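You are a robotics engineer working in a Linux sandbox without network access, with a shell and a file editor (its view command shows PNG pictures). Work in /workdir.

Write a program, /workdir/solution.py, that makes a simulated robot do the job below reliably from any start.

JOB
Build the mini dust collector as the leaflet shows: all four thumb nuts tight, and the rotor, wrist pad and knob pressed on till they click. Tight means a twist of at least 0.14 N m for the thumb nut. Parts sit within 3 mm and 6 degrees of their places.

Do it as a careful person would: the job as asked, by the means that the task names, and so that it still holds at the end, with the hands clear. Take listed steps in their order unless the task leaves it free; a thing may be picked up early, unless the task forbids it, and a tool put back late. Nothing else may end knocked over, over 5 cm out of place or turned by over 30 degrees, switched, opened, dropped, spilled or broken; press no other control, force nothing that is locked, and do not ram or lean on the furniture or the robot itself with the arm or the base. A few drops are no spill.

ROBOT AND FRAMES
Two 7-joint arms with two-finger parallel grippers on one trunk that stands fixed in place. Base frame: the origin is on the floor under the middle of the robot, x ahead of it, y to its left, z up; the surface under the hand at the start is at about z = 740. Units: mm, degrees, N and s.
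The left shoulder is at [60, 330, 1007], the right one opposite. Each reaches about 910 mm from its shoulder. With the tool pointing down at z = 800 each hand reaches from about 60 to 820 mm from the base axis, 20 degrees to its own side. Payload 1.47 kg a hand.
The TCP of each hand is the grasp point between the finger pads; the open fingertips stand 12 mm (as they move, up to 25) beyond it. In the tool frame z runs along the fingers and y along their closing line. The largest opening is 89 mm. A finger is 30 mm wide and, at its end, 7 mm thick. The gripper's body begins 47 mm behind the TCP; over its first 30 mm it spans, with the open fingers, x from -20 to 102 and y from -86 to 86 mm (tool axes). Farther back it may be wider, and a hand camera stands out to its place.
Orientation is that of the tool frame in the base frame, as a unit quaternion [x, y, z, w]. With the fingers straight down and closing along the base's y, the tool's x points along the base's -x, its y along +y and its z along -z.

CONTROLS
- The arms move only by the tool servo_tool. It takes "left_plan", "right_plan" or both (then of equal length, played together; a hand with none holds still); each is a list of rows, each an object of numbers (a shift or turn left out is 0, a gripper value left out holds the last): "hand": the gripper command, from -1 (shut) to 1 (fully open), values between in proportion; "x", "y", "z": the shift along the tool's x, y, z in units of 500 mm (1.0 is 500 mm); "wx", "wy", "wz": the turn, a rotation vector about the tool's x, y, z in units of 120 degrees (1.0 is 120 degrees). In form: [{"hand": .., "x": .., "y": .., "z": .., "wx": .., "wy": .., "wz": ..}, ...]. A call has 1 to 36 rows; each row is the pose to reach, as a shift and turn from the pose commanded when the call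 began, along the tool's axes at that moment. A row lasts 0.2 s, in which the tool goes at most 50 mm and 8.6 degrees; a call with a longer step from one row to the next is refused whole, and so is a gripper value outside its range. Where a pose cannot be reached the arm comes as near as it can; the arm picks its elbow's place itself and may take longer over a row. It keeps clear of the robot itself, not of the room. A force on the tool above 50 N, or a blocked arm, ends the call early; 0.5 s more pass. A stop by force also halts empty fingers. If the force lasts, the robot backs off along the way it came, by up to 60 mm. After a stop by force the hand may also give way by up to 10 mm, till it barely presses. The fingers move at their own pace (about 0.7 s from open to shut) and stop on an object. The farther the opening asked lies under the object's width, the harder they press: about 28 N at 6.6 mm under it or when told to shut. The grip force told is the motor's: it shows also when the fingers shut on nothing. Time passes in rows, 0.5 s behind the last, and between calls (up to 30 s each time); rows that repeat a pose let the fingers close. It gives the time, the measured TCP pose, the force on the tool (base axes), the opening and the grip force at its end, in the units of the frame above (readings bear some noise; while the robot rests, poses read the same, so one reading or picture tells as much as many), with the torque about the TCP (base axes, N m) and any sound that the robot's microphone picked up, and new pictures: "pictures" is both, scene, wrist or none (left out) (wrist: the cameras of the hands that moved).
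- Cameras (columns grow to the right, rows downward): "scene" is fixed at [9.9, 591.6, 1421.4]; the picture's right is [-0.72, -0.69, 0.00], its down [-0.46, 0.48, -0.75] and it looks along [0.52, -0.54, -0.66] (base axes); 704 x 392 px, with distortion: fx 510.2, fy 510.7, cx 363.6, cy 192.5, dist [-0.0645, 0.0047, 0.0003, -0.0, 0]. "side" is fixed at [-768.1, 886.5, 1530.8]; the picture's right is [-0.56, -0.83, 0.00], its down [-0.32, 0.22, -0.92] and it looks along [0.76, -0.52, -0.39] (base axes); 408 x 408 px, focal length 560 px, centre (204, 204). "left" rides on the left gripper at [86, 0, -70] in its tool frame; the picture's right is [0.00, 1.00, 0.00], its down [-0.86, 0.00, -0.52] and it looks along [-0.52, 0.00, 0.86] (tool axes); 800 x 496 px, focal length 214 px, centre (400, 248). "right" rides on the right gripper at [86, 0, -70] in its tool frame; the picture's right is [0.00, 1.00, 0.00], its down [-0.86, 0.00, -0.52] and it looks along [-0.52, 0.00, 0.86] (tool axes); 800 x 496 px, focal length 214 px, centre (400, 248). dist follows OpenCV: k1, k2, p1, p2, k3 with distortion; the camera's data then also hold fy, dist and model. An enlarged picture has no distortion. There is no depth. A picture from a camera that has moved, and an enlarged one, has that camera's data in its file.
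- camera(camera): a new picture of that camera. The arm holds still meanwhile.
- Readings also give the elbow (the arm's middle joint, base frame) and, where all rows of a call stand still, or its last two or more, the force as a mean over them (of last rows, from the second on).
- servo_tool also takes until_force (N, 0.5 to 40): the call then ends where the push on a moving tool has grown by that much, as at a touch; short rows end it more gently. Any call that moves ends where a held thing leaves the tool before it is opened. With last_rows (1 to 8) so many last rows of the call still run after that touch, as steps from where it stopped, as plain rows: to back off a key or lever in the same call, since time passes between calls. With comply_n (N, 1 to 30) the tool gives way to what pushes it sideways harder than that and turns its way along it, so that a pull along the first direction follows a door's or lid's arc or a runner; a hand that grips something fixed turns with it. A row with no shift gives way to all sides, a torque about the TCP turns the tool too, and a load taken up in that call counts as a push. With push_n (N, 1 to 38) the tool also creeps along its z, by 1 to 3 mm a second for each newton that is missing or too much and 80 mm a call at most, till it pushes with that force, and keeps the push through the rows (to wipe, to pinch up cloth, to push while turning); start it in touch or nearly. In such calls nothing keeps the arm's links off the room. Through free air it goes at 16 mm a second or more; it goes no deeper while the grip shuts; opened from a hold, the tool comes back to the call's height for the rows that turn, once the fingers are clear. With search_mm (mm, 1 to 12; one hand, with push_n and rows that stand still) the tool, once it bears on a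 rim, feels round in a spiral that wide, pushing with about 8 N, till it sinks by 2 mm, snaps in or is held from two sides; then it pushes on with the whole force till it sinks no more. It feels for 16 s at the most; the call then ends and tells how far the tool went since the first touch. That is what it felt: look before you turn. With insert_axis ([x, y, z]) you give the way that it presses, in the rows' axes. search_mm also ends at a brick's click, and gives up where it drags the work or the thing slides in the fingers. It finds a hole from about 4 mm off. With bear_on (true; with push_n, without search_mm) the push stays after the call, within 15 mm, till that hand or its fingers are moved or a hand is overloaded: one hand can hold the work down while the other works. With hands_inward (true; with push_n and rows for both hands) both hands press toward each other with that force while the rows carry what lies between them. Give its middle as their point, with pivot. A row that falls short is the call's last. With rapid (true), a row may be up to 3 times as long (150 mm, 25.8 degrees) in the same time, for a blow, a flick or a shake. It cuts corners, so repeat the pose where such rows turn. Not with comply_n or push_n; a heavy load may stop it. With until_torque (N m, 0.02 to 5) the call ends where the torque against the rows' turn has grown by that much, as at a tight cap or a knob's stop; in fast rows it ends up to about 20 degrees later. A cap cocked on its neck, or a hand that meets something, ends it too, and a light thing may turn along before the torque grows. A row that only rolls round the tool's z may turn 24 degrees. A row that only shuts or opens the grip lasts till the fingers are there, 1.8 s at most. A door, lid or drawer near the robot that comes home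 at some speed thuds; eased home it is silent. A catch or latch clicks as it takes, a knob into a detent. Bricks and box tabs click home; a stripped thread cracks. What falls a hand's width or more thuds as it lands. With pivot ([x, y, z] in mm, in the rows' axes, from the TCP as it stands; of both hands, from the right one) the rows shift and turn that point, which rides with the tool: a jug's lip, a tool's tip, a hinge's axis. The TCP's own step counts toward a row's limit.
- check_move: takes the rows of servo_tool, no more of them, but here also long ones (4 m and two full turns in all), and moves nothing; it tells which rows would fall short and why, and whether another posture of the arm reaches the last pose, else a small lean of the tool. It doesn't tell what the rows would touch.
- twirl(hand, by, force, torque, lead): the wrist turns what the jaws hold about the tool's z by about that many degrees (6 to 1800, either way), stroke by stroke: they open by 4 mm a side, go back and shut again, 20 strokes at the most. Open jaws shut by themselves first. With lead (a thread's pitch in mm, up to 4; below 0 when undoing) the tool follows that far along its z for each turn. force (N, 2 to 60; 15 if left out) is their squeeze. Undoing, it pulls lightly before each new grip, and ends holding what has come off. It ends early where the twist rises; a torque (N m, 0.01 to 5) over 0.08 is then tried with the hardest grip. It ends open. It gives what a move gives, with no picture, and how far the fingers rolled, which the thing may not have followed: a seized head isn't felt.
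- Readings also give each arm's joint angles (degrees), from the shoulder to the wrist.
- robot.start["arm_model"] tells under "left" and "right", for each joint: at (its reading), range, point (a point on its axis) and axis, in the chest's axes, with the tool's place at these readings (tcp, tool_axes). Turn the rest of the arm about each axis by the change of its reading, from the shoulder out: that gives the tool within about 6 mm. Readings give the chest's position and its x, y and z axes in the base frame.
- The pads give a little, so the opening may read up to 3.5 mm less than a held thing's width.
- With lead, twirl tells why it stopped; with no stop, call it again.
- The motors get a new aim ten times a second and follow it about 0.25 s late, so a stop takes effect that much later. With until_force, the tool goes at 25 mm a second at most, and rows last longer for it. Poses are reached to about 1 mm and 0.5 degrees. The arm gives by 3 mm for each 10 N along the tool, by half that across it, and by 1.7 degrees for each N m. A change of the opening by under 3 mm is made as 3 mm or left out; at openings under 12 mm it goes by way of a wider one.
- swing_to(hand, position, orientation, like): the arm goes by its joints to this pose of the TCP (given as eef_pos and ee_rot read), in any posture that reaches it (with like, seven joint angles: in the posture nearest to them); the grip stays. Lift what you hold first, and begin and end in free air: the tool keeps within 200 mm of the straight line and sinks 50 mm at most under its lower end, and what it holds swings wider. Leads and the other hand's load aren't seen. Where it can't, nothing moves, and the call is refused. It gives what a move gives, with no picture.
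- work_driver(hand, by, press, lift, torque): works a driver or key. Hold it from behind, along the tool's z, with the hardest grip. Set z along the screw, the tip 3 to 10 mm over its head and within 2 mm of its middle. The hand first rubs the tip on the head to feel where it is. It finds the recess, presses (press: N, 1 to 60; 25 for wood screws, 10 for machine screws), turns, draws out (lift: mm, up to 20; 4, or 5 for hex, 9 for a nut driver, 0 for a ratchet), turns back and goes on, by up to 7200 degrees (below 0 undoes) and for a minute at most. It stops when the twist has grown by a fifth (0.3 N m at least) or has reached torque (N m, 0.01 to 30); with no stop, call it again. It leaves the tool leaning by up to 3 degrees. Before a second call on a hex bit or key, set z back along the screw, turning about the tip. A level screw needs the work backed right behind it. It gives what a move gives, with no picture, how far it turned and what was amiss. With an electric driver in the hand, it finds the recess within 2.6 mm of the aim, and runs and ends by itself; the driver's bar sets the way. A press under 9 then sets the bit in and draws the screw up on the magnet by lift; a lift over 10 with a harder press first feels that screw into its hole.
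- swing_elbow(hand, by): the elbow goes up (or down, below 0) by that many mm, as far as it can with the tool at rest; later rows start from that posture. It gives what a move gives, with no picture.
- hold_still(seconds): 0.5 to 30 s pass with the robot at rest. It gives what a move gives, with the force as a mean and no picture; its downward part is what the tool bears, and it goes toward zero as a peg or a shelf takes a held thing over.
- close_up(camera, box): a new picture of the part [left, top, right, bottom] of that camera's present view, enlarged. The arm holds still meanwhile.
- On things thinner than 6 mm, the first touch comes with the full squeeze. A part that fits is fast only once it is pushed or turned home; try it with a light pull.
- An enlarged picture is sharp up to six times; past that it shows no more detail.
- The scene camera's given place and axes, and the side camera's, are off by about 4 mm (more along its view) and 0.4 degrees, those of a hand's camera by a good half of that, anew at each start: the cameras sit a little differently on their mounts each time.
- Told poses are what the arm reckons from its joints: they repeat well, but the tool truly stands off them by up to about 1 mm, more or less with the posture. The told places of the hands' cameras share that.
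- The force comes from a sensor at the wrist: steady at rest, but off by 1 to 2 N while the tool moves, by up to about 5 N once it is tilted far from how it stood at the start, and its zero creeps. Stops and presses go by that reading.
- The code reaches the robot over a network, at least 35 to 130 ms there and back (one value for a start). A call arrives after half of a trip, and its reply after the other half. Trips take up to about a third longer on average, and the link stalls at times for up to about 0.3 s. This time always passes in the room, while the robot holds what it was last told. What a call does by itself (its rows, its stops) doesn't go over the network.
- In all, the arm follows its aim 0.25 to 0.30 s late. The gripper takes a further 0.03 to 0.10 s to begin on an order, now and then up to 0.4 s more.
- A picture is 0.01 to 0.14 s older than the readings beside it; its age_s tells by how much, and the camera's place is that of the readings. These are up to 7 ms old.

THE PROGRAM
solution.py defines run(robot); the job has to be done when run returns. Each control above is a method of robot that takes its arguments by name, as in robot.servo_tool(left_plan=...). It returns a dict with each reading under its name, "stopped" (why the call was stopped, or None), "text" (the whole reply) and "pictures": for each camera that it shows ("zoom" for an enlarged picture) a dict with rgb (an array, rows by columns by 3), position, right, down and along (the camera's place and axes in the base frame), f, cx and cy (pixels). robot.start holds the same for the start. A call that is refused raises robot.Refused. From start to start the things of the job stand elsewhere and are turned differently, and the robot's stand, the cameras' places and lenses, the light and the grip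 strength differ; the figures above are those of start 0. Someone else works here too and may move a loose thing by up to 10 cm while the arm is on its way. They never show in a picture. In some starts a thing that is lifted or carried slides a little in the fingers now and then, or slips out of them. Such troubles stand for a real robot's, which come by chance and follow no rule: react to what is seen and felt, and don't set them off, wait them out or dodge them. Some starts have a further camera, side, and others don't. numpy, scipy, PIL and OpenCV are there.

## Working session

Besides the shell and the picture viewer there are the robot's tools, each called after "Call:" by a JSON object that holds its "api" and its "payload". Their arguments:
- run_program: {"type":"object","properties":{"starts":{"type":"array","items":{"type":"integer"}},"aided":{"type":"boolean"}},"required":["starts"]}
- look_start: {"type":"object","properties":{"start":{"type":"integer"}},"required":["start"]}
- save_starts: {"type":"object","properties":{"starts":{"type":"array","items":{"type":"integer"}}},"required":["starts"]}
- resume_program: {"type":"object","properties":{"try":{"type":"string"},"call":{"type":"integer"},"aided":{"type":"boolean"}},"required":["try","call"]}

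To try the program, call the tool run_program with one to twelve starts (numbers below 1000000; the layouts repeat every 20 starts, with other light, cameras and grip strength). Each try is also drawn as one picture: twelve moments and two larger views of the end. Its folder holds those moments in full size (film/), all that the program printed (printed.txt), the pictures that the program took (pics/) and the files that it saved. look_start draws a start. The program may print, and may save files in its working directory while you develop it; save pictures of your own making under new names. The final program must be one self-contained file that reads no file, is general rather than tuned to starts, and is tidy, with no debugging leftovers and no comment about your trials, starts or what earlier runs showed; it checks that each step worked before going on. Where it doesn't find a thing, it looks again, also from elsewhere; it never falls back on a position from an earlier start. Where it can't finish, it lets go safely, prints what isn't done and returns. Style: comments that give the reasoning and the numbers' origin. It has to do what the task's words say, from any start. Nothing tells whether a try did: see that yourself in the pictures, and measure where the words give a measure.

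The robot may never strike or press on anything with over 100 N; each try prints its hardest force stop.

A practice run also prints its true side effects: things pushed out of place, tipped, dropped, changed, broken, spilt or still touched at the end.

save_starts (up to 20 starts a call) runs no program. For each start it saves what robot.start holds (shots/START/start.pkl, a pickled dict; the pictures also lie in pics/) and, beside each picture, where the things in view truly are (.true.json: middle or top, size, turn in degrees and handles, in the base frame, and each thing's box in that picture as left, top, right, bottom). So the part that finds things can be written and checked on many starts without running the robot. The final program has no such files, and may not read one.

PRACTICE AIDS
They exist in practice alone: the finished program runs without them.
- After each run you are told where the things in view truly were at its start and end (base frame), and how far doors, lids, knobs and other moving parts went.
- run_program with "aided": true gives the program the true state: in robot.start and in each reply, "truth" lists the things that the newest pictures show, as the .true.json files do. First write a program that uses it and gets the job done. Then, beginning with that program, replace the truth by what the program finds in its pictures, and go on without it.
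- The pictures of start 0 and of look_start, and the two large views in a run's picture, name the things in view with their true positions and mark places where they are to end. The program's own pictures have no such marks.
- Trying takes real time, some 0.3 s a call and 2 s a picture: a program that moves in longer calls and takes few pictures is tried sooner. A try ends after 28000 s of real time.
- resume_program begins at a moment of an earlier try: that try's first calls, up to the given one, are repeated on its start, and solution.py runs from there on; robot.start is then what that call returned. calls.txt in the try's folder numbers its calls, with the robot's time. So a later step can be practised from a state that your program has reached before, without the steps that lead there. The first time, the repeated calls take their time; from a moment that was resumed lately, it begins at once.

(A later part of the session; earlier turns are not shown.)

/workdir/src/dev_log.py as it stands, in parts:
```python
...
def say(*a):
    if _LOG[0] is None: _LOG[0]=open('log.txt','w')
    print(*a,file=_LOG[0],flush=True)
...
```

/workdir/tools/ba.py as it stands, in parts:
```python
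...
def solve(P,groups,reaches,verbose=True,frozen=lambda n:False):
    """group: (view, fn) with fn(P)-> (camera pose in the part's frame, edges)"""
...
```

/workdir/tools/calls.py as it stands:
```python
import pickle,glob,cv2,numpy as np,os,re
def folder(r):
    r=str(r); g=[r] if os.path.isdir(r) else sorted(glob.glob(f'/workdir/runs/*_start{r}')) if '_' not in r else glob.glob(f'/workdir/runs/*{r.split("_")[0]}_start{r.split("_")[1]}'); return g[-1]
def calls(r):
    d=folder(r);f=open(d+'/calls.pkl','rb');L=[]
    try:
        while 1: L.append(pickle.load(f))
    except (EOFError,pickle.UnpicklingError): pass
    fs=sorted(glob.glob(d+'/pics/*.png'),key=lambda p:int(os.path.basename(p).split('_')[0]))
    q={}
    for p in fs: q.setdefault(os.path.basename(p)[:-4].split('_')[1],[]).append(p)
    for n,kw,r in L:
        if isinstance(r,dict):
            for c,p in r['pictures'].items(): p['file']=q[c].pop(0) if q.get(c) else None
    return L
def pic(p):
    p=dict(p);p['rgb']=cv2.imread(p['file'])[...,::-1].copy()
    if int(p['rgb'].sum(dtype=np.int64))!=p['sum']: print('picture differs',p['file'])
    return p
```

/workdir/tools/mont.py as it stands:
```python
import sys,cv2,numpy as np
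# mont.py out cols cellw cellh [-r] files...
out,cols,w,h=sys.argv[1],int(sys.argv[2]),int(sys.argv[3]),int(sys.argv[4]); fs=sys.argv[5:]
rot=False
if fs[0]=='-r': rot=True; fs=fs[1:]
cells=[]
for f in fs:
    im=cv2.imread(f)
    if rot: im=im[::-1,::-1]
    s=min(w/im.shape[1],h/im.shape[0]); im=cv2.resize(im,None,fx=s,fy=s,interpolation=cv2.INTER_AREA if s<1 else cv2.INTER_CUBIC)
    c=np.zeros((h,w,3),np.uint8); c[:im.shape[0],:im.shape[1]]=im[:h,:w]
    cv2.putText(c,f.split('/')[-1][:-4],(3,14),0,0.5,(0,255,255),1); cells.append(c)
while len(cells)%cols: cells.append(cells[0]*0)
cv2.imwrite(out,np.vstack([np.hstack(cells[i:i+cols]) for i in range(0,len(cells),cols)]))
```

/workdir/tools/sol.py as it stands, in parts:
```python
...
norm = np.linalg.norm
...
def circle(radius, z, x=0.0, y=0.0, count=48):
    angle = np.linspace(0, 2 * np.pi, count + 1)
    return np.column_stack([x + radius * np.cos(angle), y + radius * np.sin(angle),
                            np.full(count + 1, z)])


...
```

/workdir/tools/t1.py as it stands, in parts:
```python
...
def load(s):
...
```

```bash
cd /workdir
cat > tools/lay.py <<'E'
import pickle,json,glob,cv2,numpy as np,sys
def truth(s):
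    th={}
    for f in glob.glob(f'/workdir/shots/{s}/pics/*.true.json'):
        for t in json.load(open(f))['things']: th[(t['name'],tuple(t['centre']))]=t
    return list(th.values())
if __name__=='__main__':
  cells=[]
  for s in range(20):
    d=pickle.load(open(f'/workdir/shots/{s}/start.pkl','rb'));k=2.6
    X,Y=np.meshgrid(np.arange(1000,200,-k),np.arange(560,-700,-k),indexing='ij');P=np.stack([X,Y,X*0+743],-1)
    im=None
    for c in('scene',):
        p=d['pictures'][c];C=np.array([p['right'],p['down'],p['along']]);q=(P-p['position'])@C.T;u=q[...,:2]/q[...,2:];r2=(u**2).sum(-1,keepdims=True);D=p.get('dist',[0,0])
        u=u*(1+D[0]*r2+D[1]*r2**2)*p['f']+[p['cx'],p['cy']];im=cv2.remap(np.asarray(p['rgb'])[...,::-1].copy(),u.astype('f'),None,cv2.INTER_LINEAR)
    px=lambda x,y:(int((560-y)/k),int((1000-x)/k))
    for y in(330,-330): cv2.circle(im,px(60,y),int(695/k),(0,255,0) if y>0 else (0,0,255),1)
    T=truth(s)
    for t in T: cv2.circle(im,px(*t['centre'][:2]),2,(0,255,255),-1)
    b=[t for t in T if t['name']=='collector base'][0];a=np.radians(b['yaw']);R=np.array([[np.cos(a),-np.sin(a)],[np.sin(a),np.cos(a)]])
    S=np.array([[x,y] for x in(-41,41) for y in(-19,63)])@R.T+b['centre'][:2]
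    o=[]
    for y in(330,-330):
        dd=[np.linalg.norm(S-R[:,1]*m-[60,y],axis=1).max() for m in range(400)];o+=[int(dd[0]),next((m for m in range(400) if dd[m]<690),None)]
    far={n:int(max(np.hypot(t['centre'][0]-60,t['centre'][1]-y) for t in T if n in t['name'])) for n,y in(('nut',330),('knob',330),('pad',330),('frame',330),('grille',-330),('cover',-330)) if any(n in t['name'] for t in T)}
    print(s,b['centre'][:2],b['yaw'],'L',o[:2],'R',o[2:],far)
    cv2.putText(im,str(s),(5,20),0,.7,(0,255,255),2);cells.append(im)
  cv2.imwrite('/workdir/pics/a.png',np.vstack([np.hstack(cells[i:i+4]) for i in range(0,20,4)]))
E
python3 tools/lay.py
```

```text
0 [613.0, 6.0] -80.0 L [715, 34] R [720, 34] {'nut': 533, 'knob': 567, 'pad': 604, 'frame': 590, 'grille': 610, 'cover': 549}
1 [515.0, 11.0] -88.0 L [630, 0] R [643, 0] {'nut': 430, 'knob': 467, 'pad': 504, 'frame': 492, 'grille': 441, 'cover': 410}
2 [642.0, -138.0] -92.0 L [821, 174] R [686, 0] {'nut': 604, 'knob': 633, 'pad': 669, 'frame': 675, 'grille': 673, 'cover': 500}
3 [597.0, -134.0] -93.0 L [784, 125] R [645, 0] {'nut': 556, 'knob': 520, 'pad': 639, 'frame': 578, 'grille': 577, 'cover': 542}
4 [545.0, -100.0] -93.0 L [723, 43] R [611, 0] {'nut': 502, 'knob': 527, 'pad': 563, 'frame': 579, 'grille': 604, 'cover': 423}
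5 [542.0, -45.0] -88.0 L [685, 0] R [634, 0] {'nut': 484, 'knob': 518, 'pad': 555, 'frame': 572, 'grille': 577, 'cover': 479}
6 [643.0, -140.0] -94.0 L [823, 172] R [687, 0] {'nut': 604, 'knob': 633, 'pad': 669, 'frame': 686, 'grille': 673, 'cover': 564}
7 [551.0, -109.0] -89.0 L [732, 59] R [612, 0] {'nut': 494, 'knob': 344, 'pad': 526, 'frame': 608, 'grille': 578, 'cover': 452}
8 [633.0, -85.0] -98.0 L [782, 108] R [698, 10] {'nut': 543, 'knob': 590, 'pad': 603, 'frame': 628, 'grille': 576, 'cover': 520}
9 [626.0, -25.0] -90.0 L [743, 64] R [717, 33] {'nut': 541, 'knob': 575, 'pad': 637, 'frame': 614, 'grille': 591, 'cover': 495}
10 [656.0, -156.0] -93.0 L [844, 204] R [694, 5] {'nut': 604, 'knob': 633, 'pad': 669, 'frame': 654, 'grille': 689, 'cover': 575}
11 [530.0, -33.0] -87.0 L [668, 0] R [630, 0] {'nut': 440, 'knob': 464, 'pad': 501, 'frame': 497, 'grille': 536, 'cover': 401}
12 [619.0, -90.0] -91.0 L [774, 108] R [682, 0] {'nut': 535, 'knob': 564, 'pad': 611, 'frame': 585, 'grille': 568, 'cover': 527}
13 [665.0, 26.0] -88.0 L [752, 73] R [776, 102] {'nut': 582, 'knob': 617, 'pad': 656, 'frame': 638, 'grille': 674, 'cover': 597}
14 [551.0, -53.0] -86.0 L [697, 10] R [638, 0] {'nut': 484, 'knob': 518, 'pad': 555, 'frame': 561, 'grille': 574, 'cover': 488}
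15 [549.0, -130.0] -87.0 L [744, 81] R [601, 0] {'nut': 512, 'knob': 536, 'pad': 594, 'frame': 604, 'grille': 567, 'cover': 418}
16 [649.0, -152.0] -94.0 L [836, 190] R [688, 0] {'nut': 604, 'knob': 633, 'pad': 669, 'frame': 662, 'grille': 721, 'cover': 570}
17 [722.0, -30.0] -92.0 L [828, 160] R [801, 128] {'nut': 633, 'knob': 660, 'pad': 717, 'frame': 691, 'grille': 680, 'cover': 620}
18 [553.0, 6.0] -93.0 L [665, 0] R [671, 0] {'nut': 480, 'knob': 517, 'pad': 554, 'frame': 563, 'grille': 512, 'cover': 502}
19 [507.0, -143.0] -99.0 L [725, 46] R [559, 0] {'nut': 462, 'knob': 488, 'pad': 524, 'frame': 550, 'grille': 543, 'cover': 379}
```

View /workdir/pics/a.png

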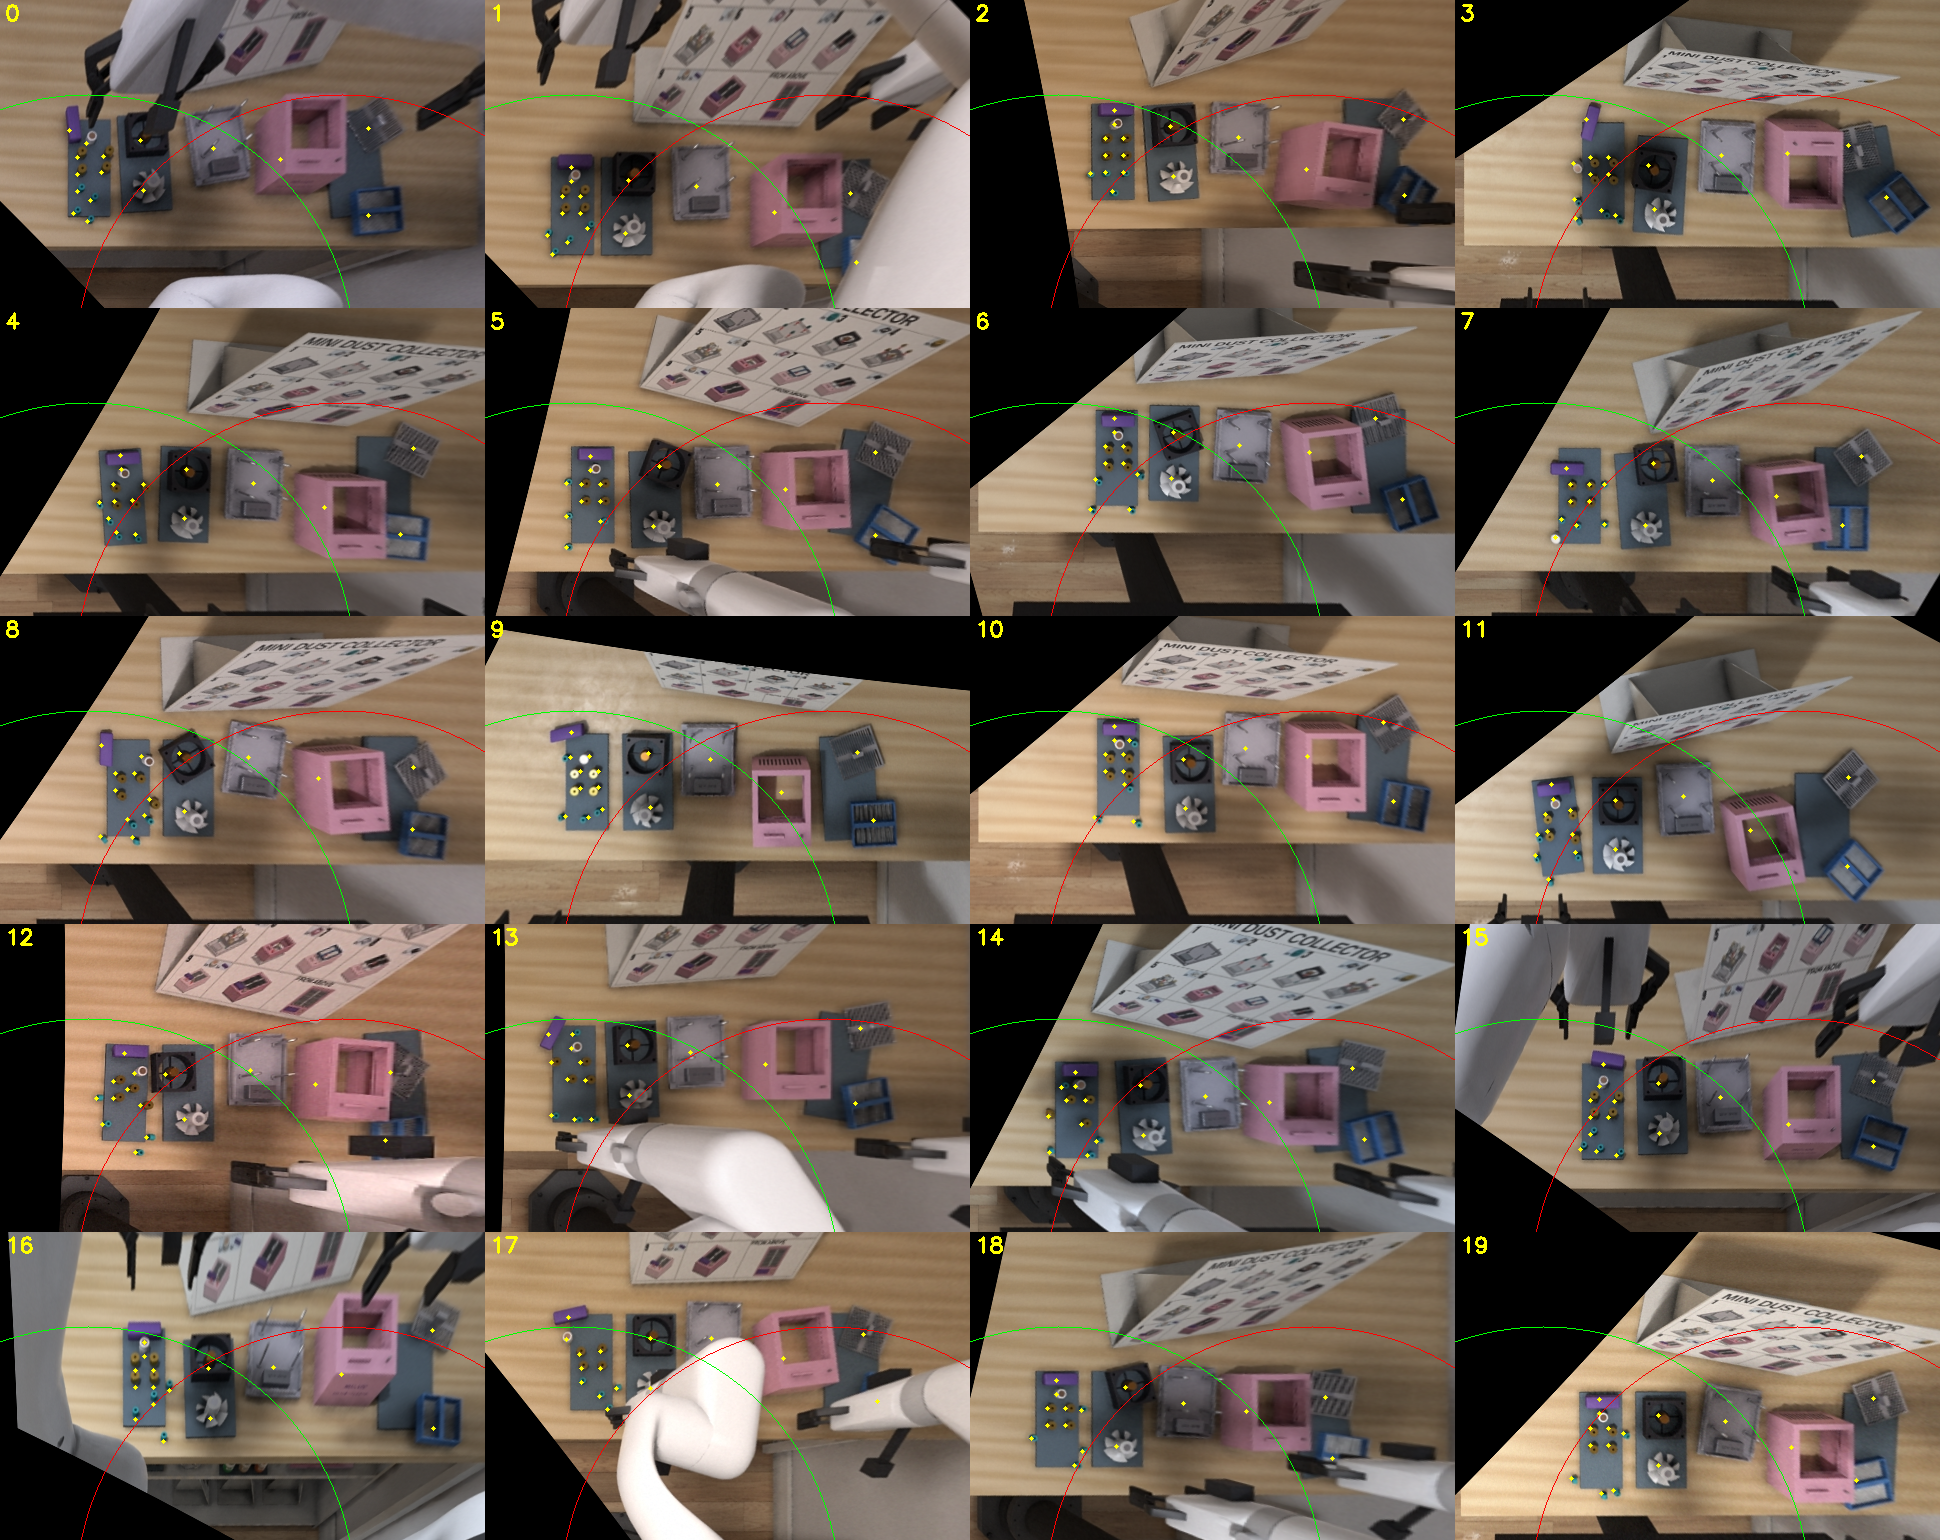

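```bash
cd /workdir && sed -n '/FIT knob/,$p' runs/008_start55/log.txt | grep -v close_up | head -14 | cut -c1-220; grep -E 'HELD|heard' runs/008_start55/log.txt | cut -c1-200;  grep -E ' n6 .*gap 2[012]' runs/008_start55/log.txt | sed -E 's/.* y/y/; s/ t[0-9.]+ q[-0-9]+//' | head -20; sed -n '/HELD rotor/,/CHECK/p' runs/008_start55/log.txt | grep -E 'foot|push'| cut -c1-200 | tail -7
```

```text
FIT knob [576.38 185.18 745.95] vs truth [-0.62  0.18 -0.05] -90.0 0.32 0.57 0.82
#581 1041.5s l n3 p [525.7, 214.3, 880.8] y90.2 t0.2 q-74 F [-0.4, -0.1, 0.3] T [0.03, -0.05, 0.0] gap 88.9 0.1
#582 1044.3s l n11 g36 p [574.9, 184.9, 879.4] y170.2 t0.5 q7 F [-0.2, -0.3, 0.1] T [0.05, -0.02, -0.01] gap 36.1 0.1
#583 1045.5s l n3 p [574.9, 185.4, 793.4] y170.1 t0.5 q7 F [-0.1, -0.6, 0.1] T [0.1, 0.01, 0.0] gap 36.1 0.1
#584 1047.3s l n6 until_force=5 p [577.3, 184.8, 773.6] y170.1 t0.2 q7 F [0.0, 0.1, 0.0] T [-0.01, 0.01, 0.0] gap 36.1 0.1
#585 1048.7s l n2 g0 p [577.2, 184.9, 773.6] y170.1 t0.3 q7 F [-0.2, -0.2, 0.4] T [0.03, 0.01, 0.0] gap 23.6 27.5
#586 1050.1s l n4 p [576.4, 185.5, 880.2] y170.1 t0.2 q6 F [0.0, -0.4, 0.2] T [0.07, 0.0, -0.01] gap 23.6 27.8
HELD knob [-0.22  0.1  27.5 ] change [ 0.75  0.29 -0.14] [0.39 0.22 0.01] 0.78
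#588 1052.4s l n11 p [514.4, -58.7, 881.6] y116.2 t0.3 q-17 F [-0.3, -0.5, 0.2] T [0.08, -0.04, -0.01] gap 0.0 22.7 STOP row 7 (left hand): the held thing left the tool
Traceback (most recent call last):
  File "solution.py", line 628, in run
    try: (globals().get('explore') or _main)(Spy(robot))
         ~~~~~~~~~~~~~~~~~~~~~~~~~~~~~~~~~~~^^^^^^^^^^^^
  File "solution.py", line 717, in explore
HELD damper [-0.97 -0.03 27.02] change [-0.28 -0.19  0.42] [0.24 0.21 0.01] 0.95
HELD damper [-0.88 -0.08 27.11] change [-0.4  -0.59  0.24] [0.28 0.13 0.02] 0.86
HELD damper [-0.65  0.37 26.16] change [-0.38  0.08  0.05] [-0.4  -0.33  0.  ] 0.82
HELD damper [ 0.15 -0.35 26.6 ] change [ 0.03 -0.11  0.21] [-0.13  0.09  0.01] 0.69
HELD frame [-0.09  0.08 29.45] change [-0.35 -0.08 -0.34] [ 0.09 -0.11  0.12] 0.96
HELD nut [-0.82  0.   31.35] change [-0.8  -0.11  0.74] [ 0.   -0.05  0.03] 0.83
HELD nut [-1.63 -0.01 29.59] change [-0.8  -0.52  0.51] [-0.23  0.1   0.  ] 0.94
HELD nut [-1.26 -0.03 30.74] change [-0.79 -0.06  0.73] [-0.1  -0.01  0.03] 0.91
HELD nut [-1.98 -0.06 30.57] change [-1.54 -0.26  0.69] [ 0.46  0.18 -0.02] 0.94
HELD rotor [-0.77  0.   41.06] change [-1.65  0.08 -0.03] [ 0.02 -0.63 -0.02] 0.86
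HELD cover [-0.69 63.79 77.46] change [-0.48 -0.12 -0.08] [ 0.01 -0.12  0.06] 1.0
HELD filter [ 0.03  0.04 29.09] change [-0.01  0.24 -0.1 ] [ 0.18  0.19 -0.22] 0.99
HELD grille [-0.73  0.75 29.29] change [-0.51  0.03 -0.2 ] [ 0.17 -1.33  0.15] 0.81
HELD knob [-0.22  0.1  27.5 ] change [ 0.75  0.29 -0.14] [0.39 0.22 0.01] 0.78
y-106.1 F [0.7, -0.6, 0.2] T [0.1, 0.18, 0.02] gap 21.7 28.1
y-115.1 F [-0.1, 0.0, 0.5] T [0.12, 0.08, 0.0] gap 21.7 27.8
y-124.1 F [0.9, -0.4, 0.1] T [0.16, 0.21, 0.12] gap 21.3 27.6
y-132.6 F [0.7, -0.5, 0.3] T [0.19, 0.18, 0.14] gap 21.7 28.0
y-141.9 F [3.0, -1.6, -0.1] T [0.16, 0.15, 0.15] gap 22.0 27.6
y-151.0 F [0.1, 0.0, 0.4] T [0.0, 0.02, 0.07] gap 22.0 28.6
y-160.0 F [1.3, -1.4, -0.1] T [0.08, 0.12, 0.11] gap 21.3 27.5
y-168.7 F [-0.3, 0.3, 0.5] T [0.07, 0.11, 0.21] gap 21.7 27.8
y-177.8 F [-0.4, 0.5, 1.0] T [0.0, 0.11, 0.15] gap 22.0 27.5
y172.9 F [-0.5, 0.6, 0.8] T [0.02, 0.19, -0.02] gap 21.7 27.7
y-115.6 F [-3.9, 2.9, 10.2] T [0.17, 0.24, 0.04] gap 21.7 28.5
y-124.3 F [-5.2, 3.2, 10.9] T [0.17, 0.24, 0.12] gap 21.3 28.2
y-133.4 F [-4.8, 2.2, 10.3] T [0.25, 0.28, 0.18] gap 21.7 27.7
y-142.5 F [-5.4, 4.2, 9.9] T [0.22, 0.2, 0.16] gap 22.0 28.3
y-151.6 F [-6.2, 4.5, 10.5] T [0.24, 0.21, 0.05] gap 21.7 28.0
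y-160.4 F [-5.3, 4.2, 9.9] T [0.24, 0.16, 0.12] gap 21.3 27.8
y-169.6 F [-5.6, 4.8, 10.4] T [0.37, 0.27, 0.06] gap 21.7 28.0
y-178.4 F [-4.6, 4.1, 8.7] T [0.42, 0.21, 0.09] gap 21.7 28.2
y172.7 F [-5.7, 4.7, 9.1] T [0.25, 0.17, 0.03] gap 21.7 28.6
y163.4 F [-5.5, 4.6, 9.0] T [0.25, 0.11, 0.16] gap 21.7 27.4
foot [ 0.25 21.68 41.5 ]
#500 908.0s l n10 push_n=20 p [574.7, -128.8, 821.1] y94.6 t0.5 q-38 F [-2.8, 3.8, 18.9] T [0.04, 0.48, -0.03] gap 34.6 28.3
foot [ 1.28 23.56 39.4 ]
#501 910.6s l n10 push_n=30 p [575.8, -129.7, 820.7] y94.5 t0.7 q-38 F [-4.2, 5.4, 29.4] T [0.28, 0.56, -0.14] gap 34.6 27.9
foot [ 2.45 24.76 38.99]
#502 913.2s l n10 push_n=38 p [575.9, -129.7, 820.6] y94.5 t0.8 q-38 F [-8.6, 9.4, 37.2] T [0.3, 0.59, -0.19] gap 34.6 27.9
foot [ 2.46 24.98 38.9 ]
```

View /workdir/runs/008_start55/film.png

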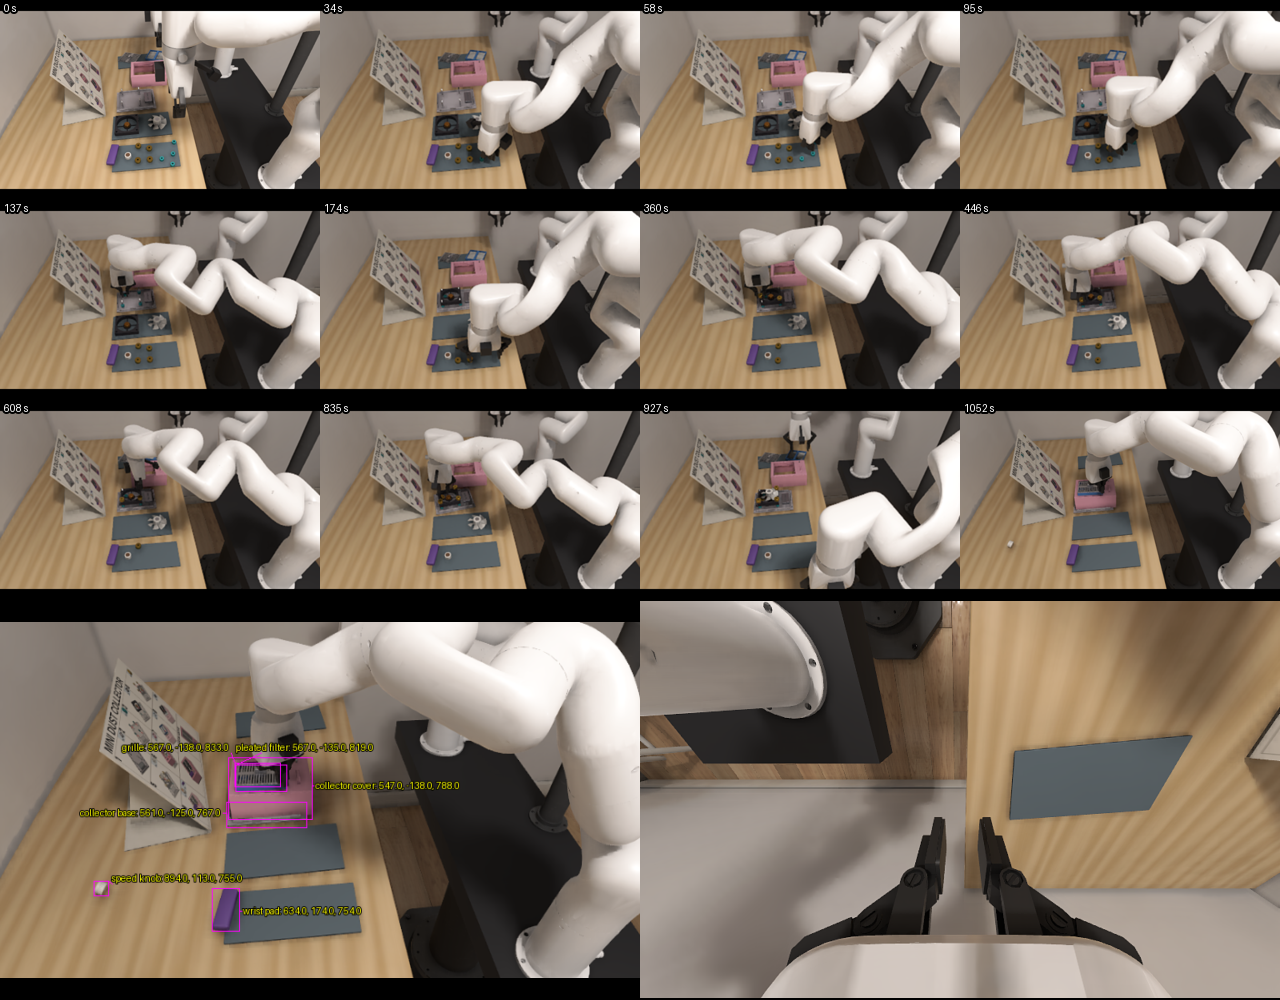

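```bash
cd /workdir && ls shots/3/pics shots/11/pics | head -30; python3 tools/mont.py pics/a.png 2 800 496 shots/11/pics/*scene.png shots/11/pics/*left.png shots/11/pics/*right.png shots/4/pics/*scene.png
```

```text
shots/11/pics:
000_left.json
000_left.png
000_left.true.json
000_right.json
000_right.png
000_right.true.json
000_scene.json
000_scene.png
000_scene.true.json
000_side.json
000_side.png
000_side.true.json

shots/3/pics:
000_left.json
000_left.png
000_left.true.json
000_right.json
000_right.png
000_right.true.json
000_scene.json
000_scene.png
000_scene.true.json
000_side.json
000_side.png
000_side.true.json
```

View /workdir/pics/a.png

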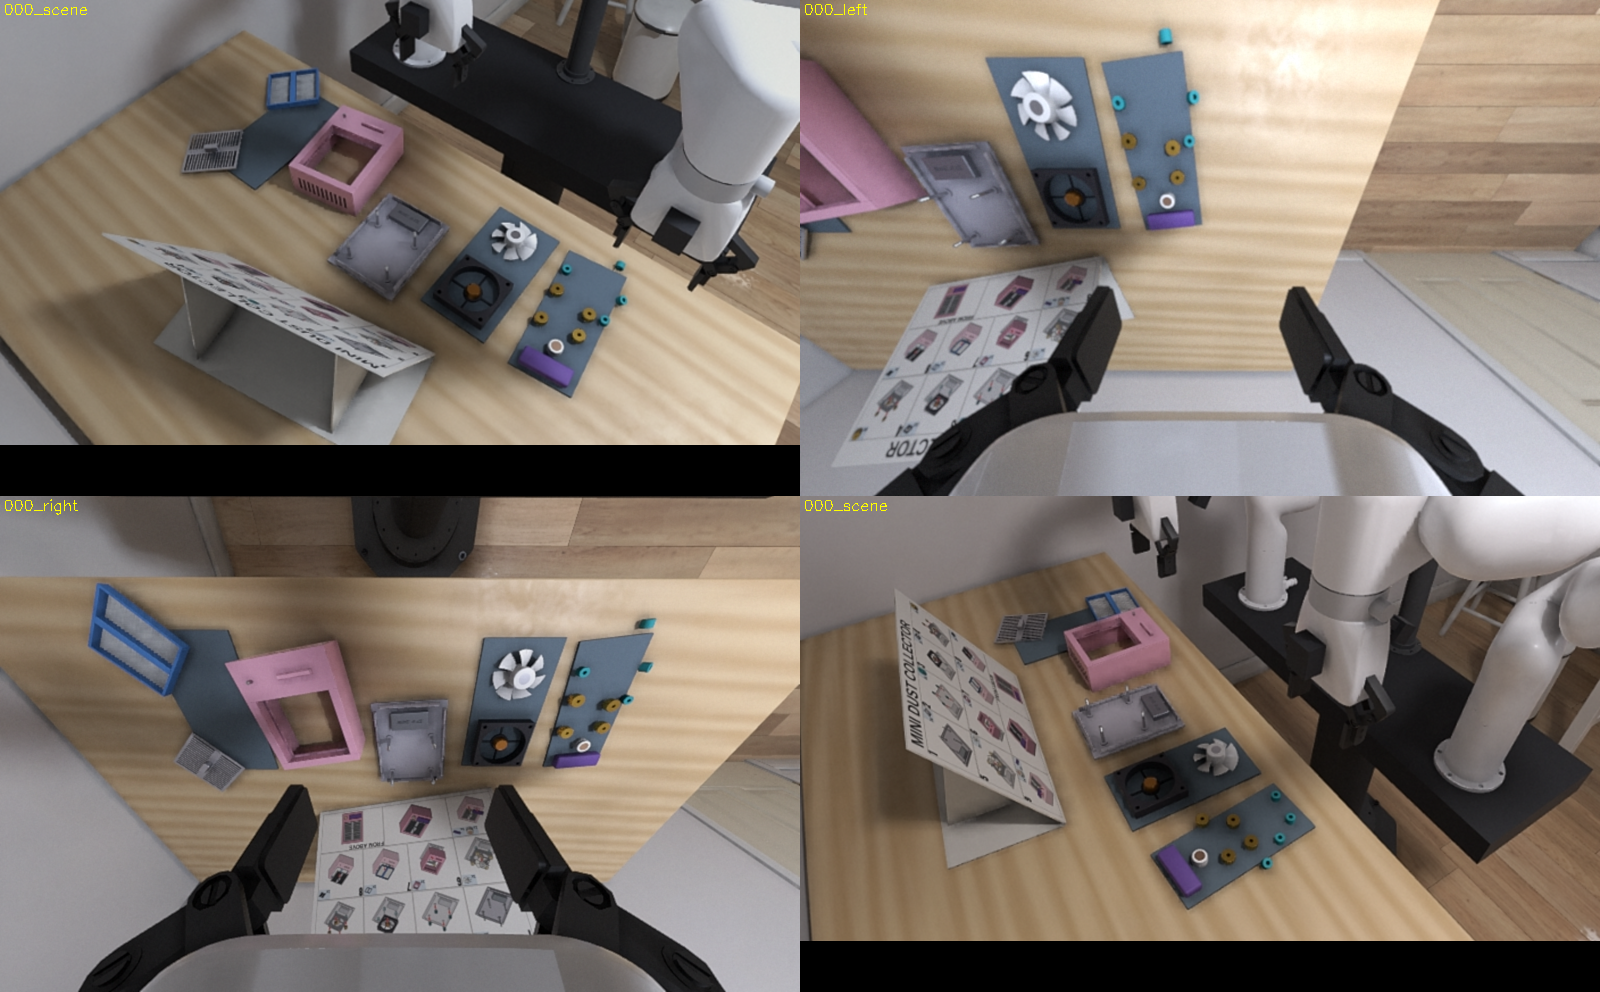

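```bash
cd /workdir && python3 - <<'E'
import pickle,numpy as np,cv2
np.set_printoptions(precision=1,suppress=True)
def ray(s,c,u,v):
    p=pickle.load(open(f'shots/{s}/start.pkl','rb'))['pictures'][c]
    if c=='scene':
        K=np.array([[p['f'],0,p['cx']],[0,p.get('fy',p['f']),p['cy']],[0,0,1]]);x=cv2.undistortPoints(np.array([[[u*.88,v*.88]]]),K,np.array(p['dist'],float))[0,0]
    else: x=[(u-400)/p['f'],(v-248)/p['f']]
    d=np.array(p['right'])*x[0]+np.array(p['down'])*x[1]+p['along'];return np.array(p['position']),d/np.linalg.norm(d)
def hit(r,z=741): return r[0]+r[1]*(z-r[0][2])/r[1][2]
def tri(*rs):
    A=sum(np.eye(3)-np.outer(d,d) for o,d in rs);return np.linalg.solve(A,sum((np.eye(3)-np.outer(d,d))@o for o,d in rs))
a=hit(ray(11,'left',304,256));b=hit(ray(11,'left',130,286));print(a,hit(ray(11,'scene',434,355)),b,np.linalg.norm(a-b))
t=tri(ray(11,'left',33,465),ray(11,'scene',103,234));u=(a-b)/np.linalg.norm(a-b);n=np.array([u[1],-u[0],0]);print(t,(t-b)@u,(t-b)@n,(hit(ray(11,'scene',154,343))-b)@n)
a=hit(ray(4,'scene',266,328));c=hit(ray(4,'scene',148,370));n=(c-a)/np.linalg.norm(c-a);u=np.array([-n[1],n[0],0]);o,d=ray(4,'scene',107,253);t=o+d*((a-o)@u)/(d@u);print(a,np.linalg.norm(c-a),t,(t-a)@n, (hit(ray(4,'scene',95,94),t[2])-t)@u)
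E
```

```text
[650.7 161.2 741. ] [645.6 154.6 741. ] [ 732.6 -256.1  741. ] 425.2815191450053
[ 875.8 -222.6 1002.7] 5.261509937689655 146.96945703861203 187.58115919545403
[730.1  73.3 741. ] 189.06484837131367 [879.8  57.5 996.9] 150.51290176745334 -412.0207528076514
```

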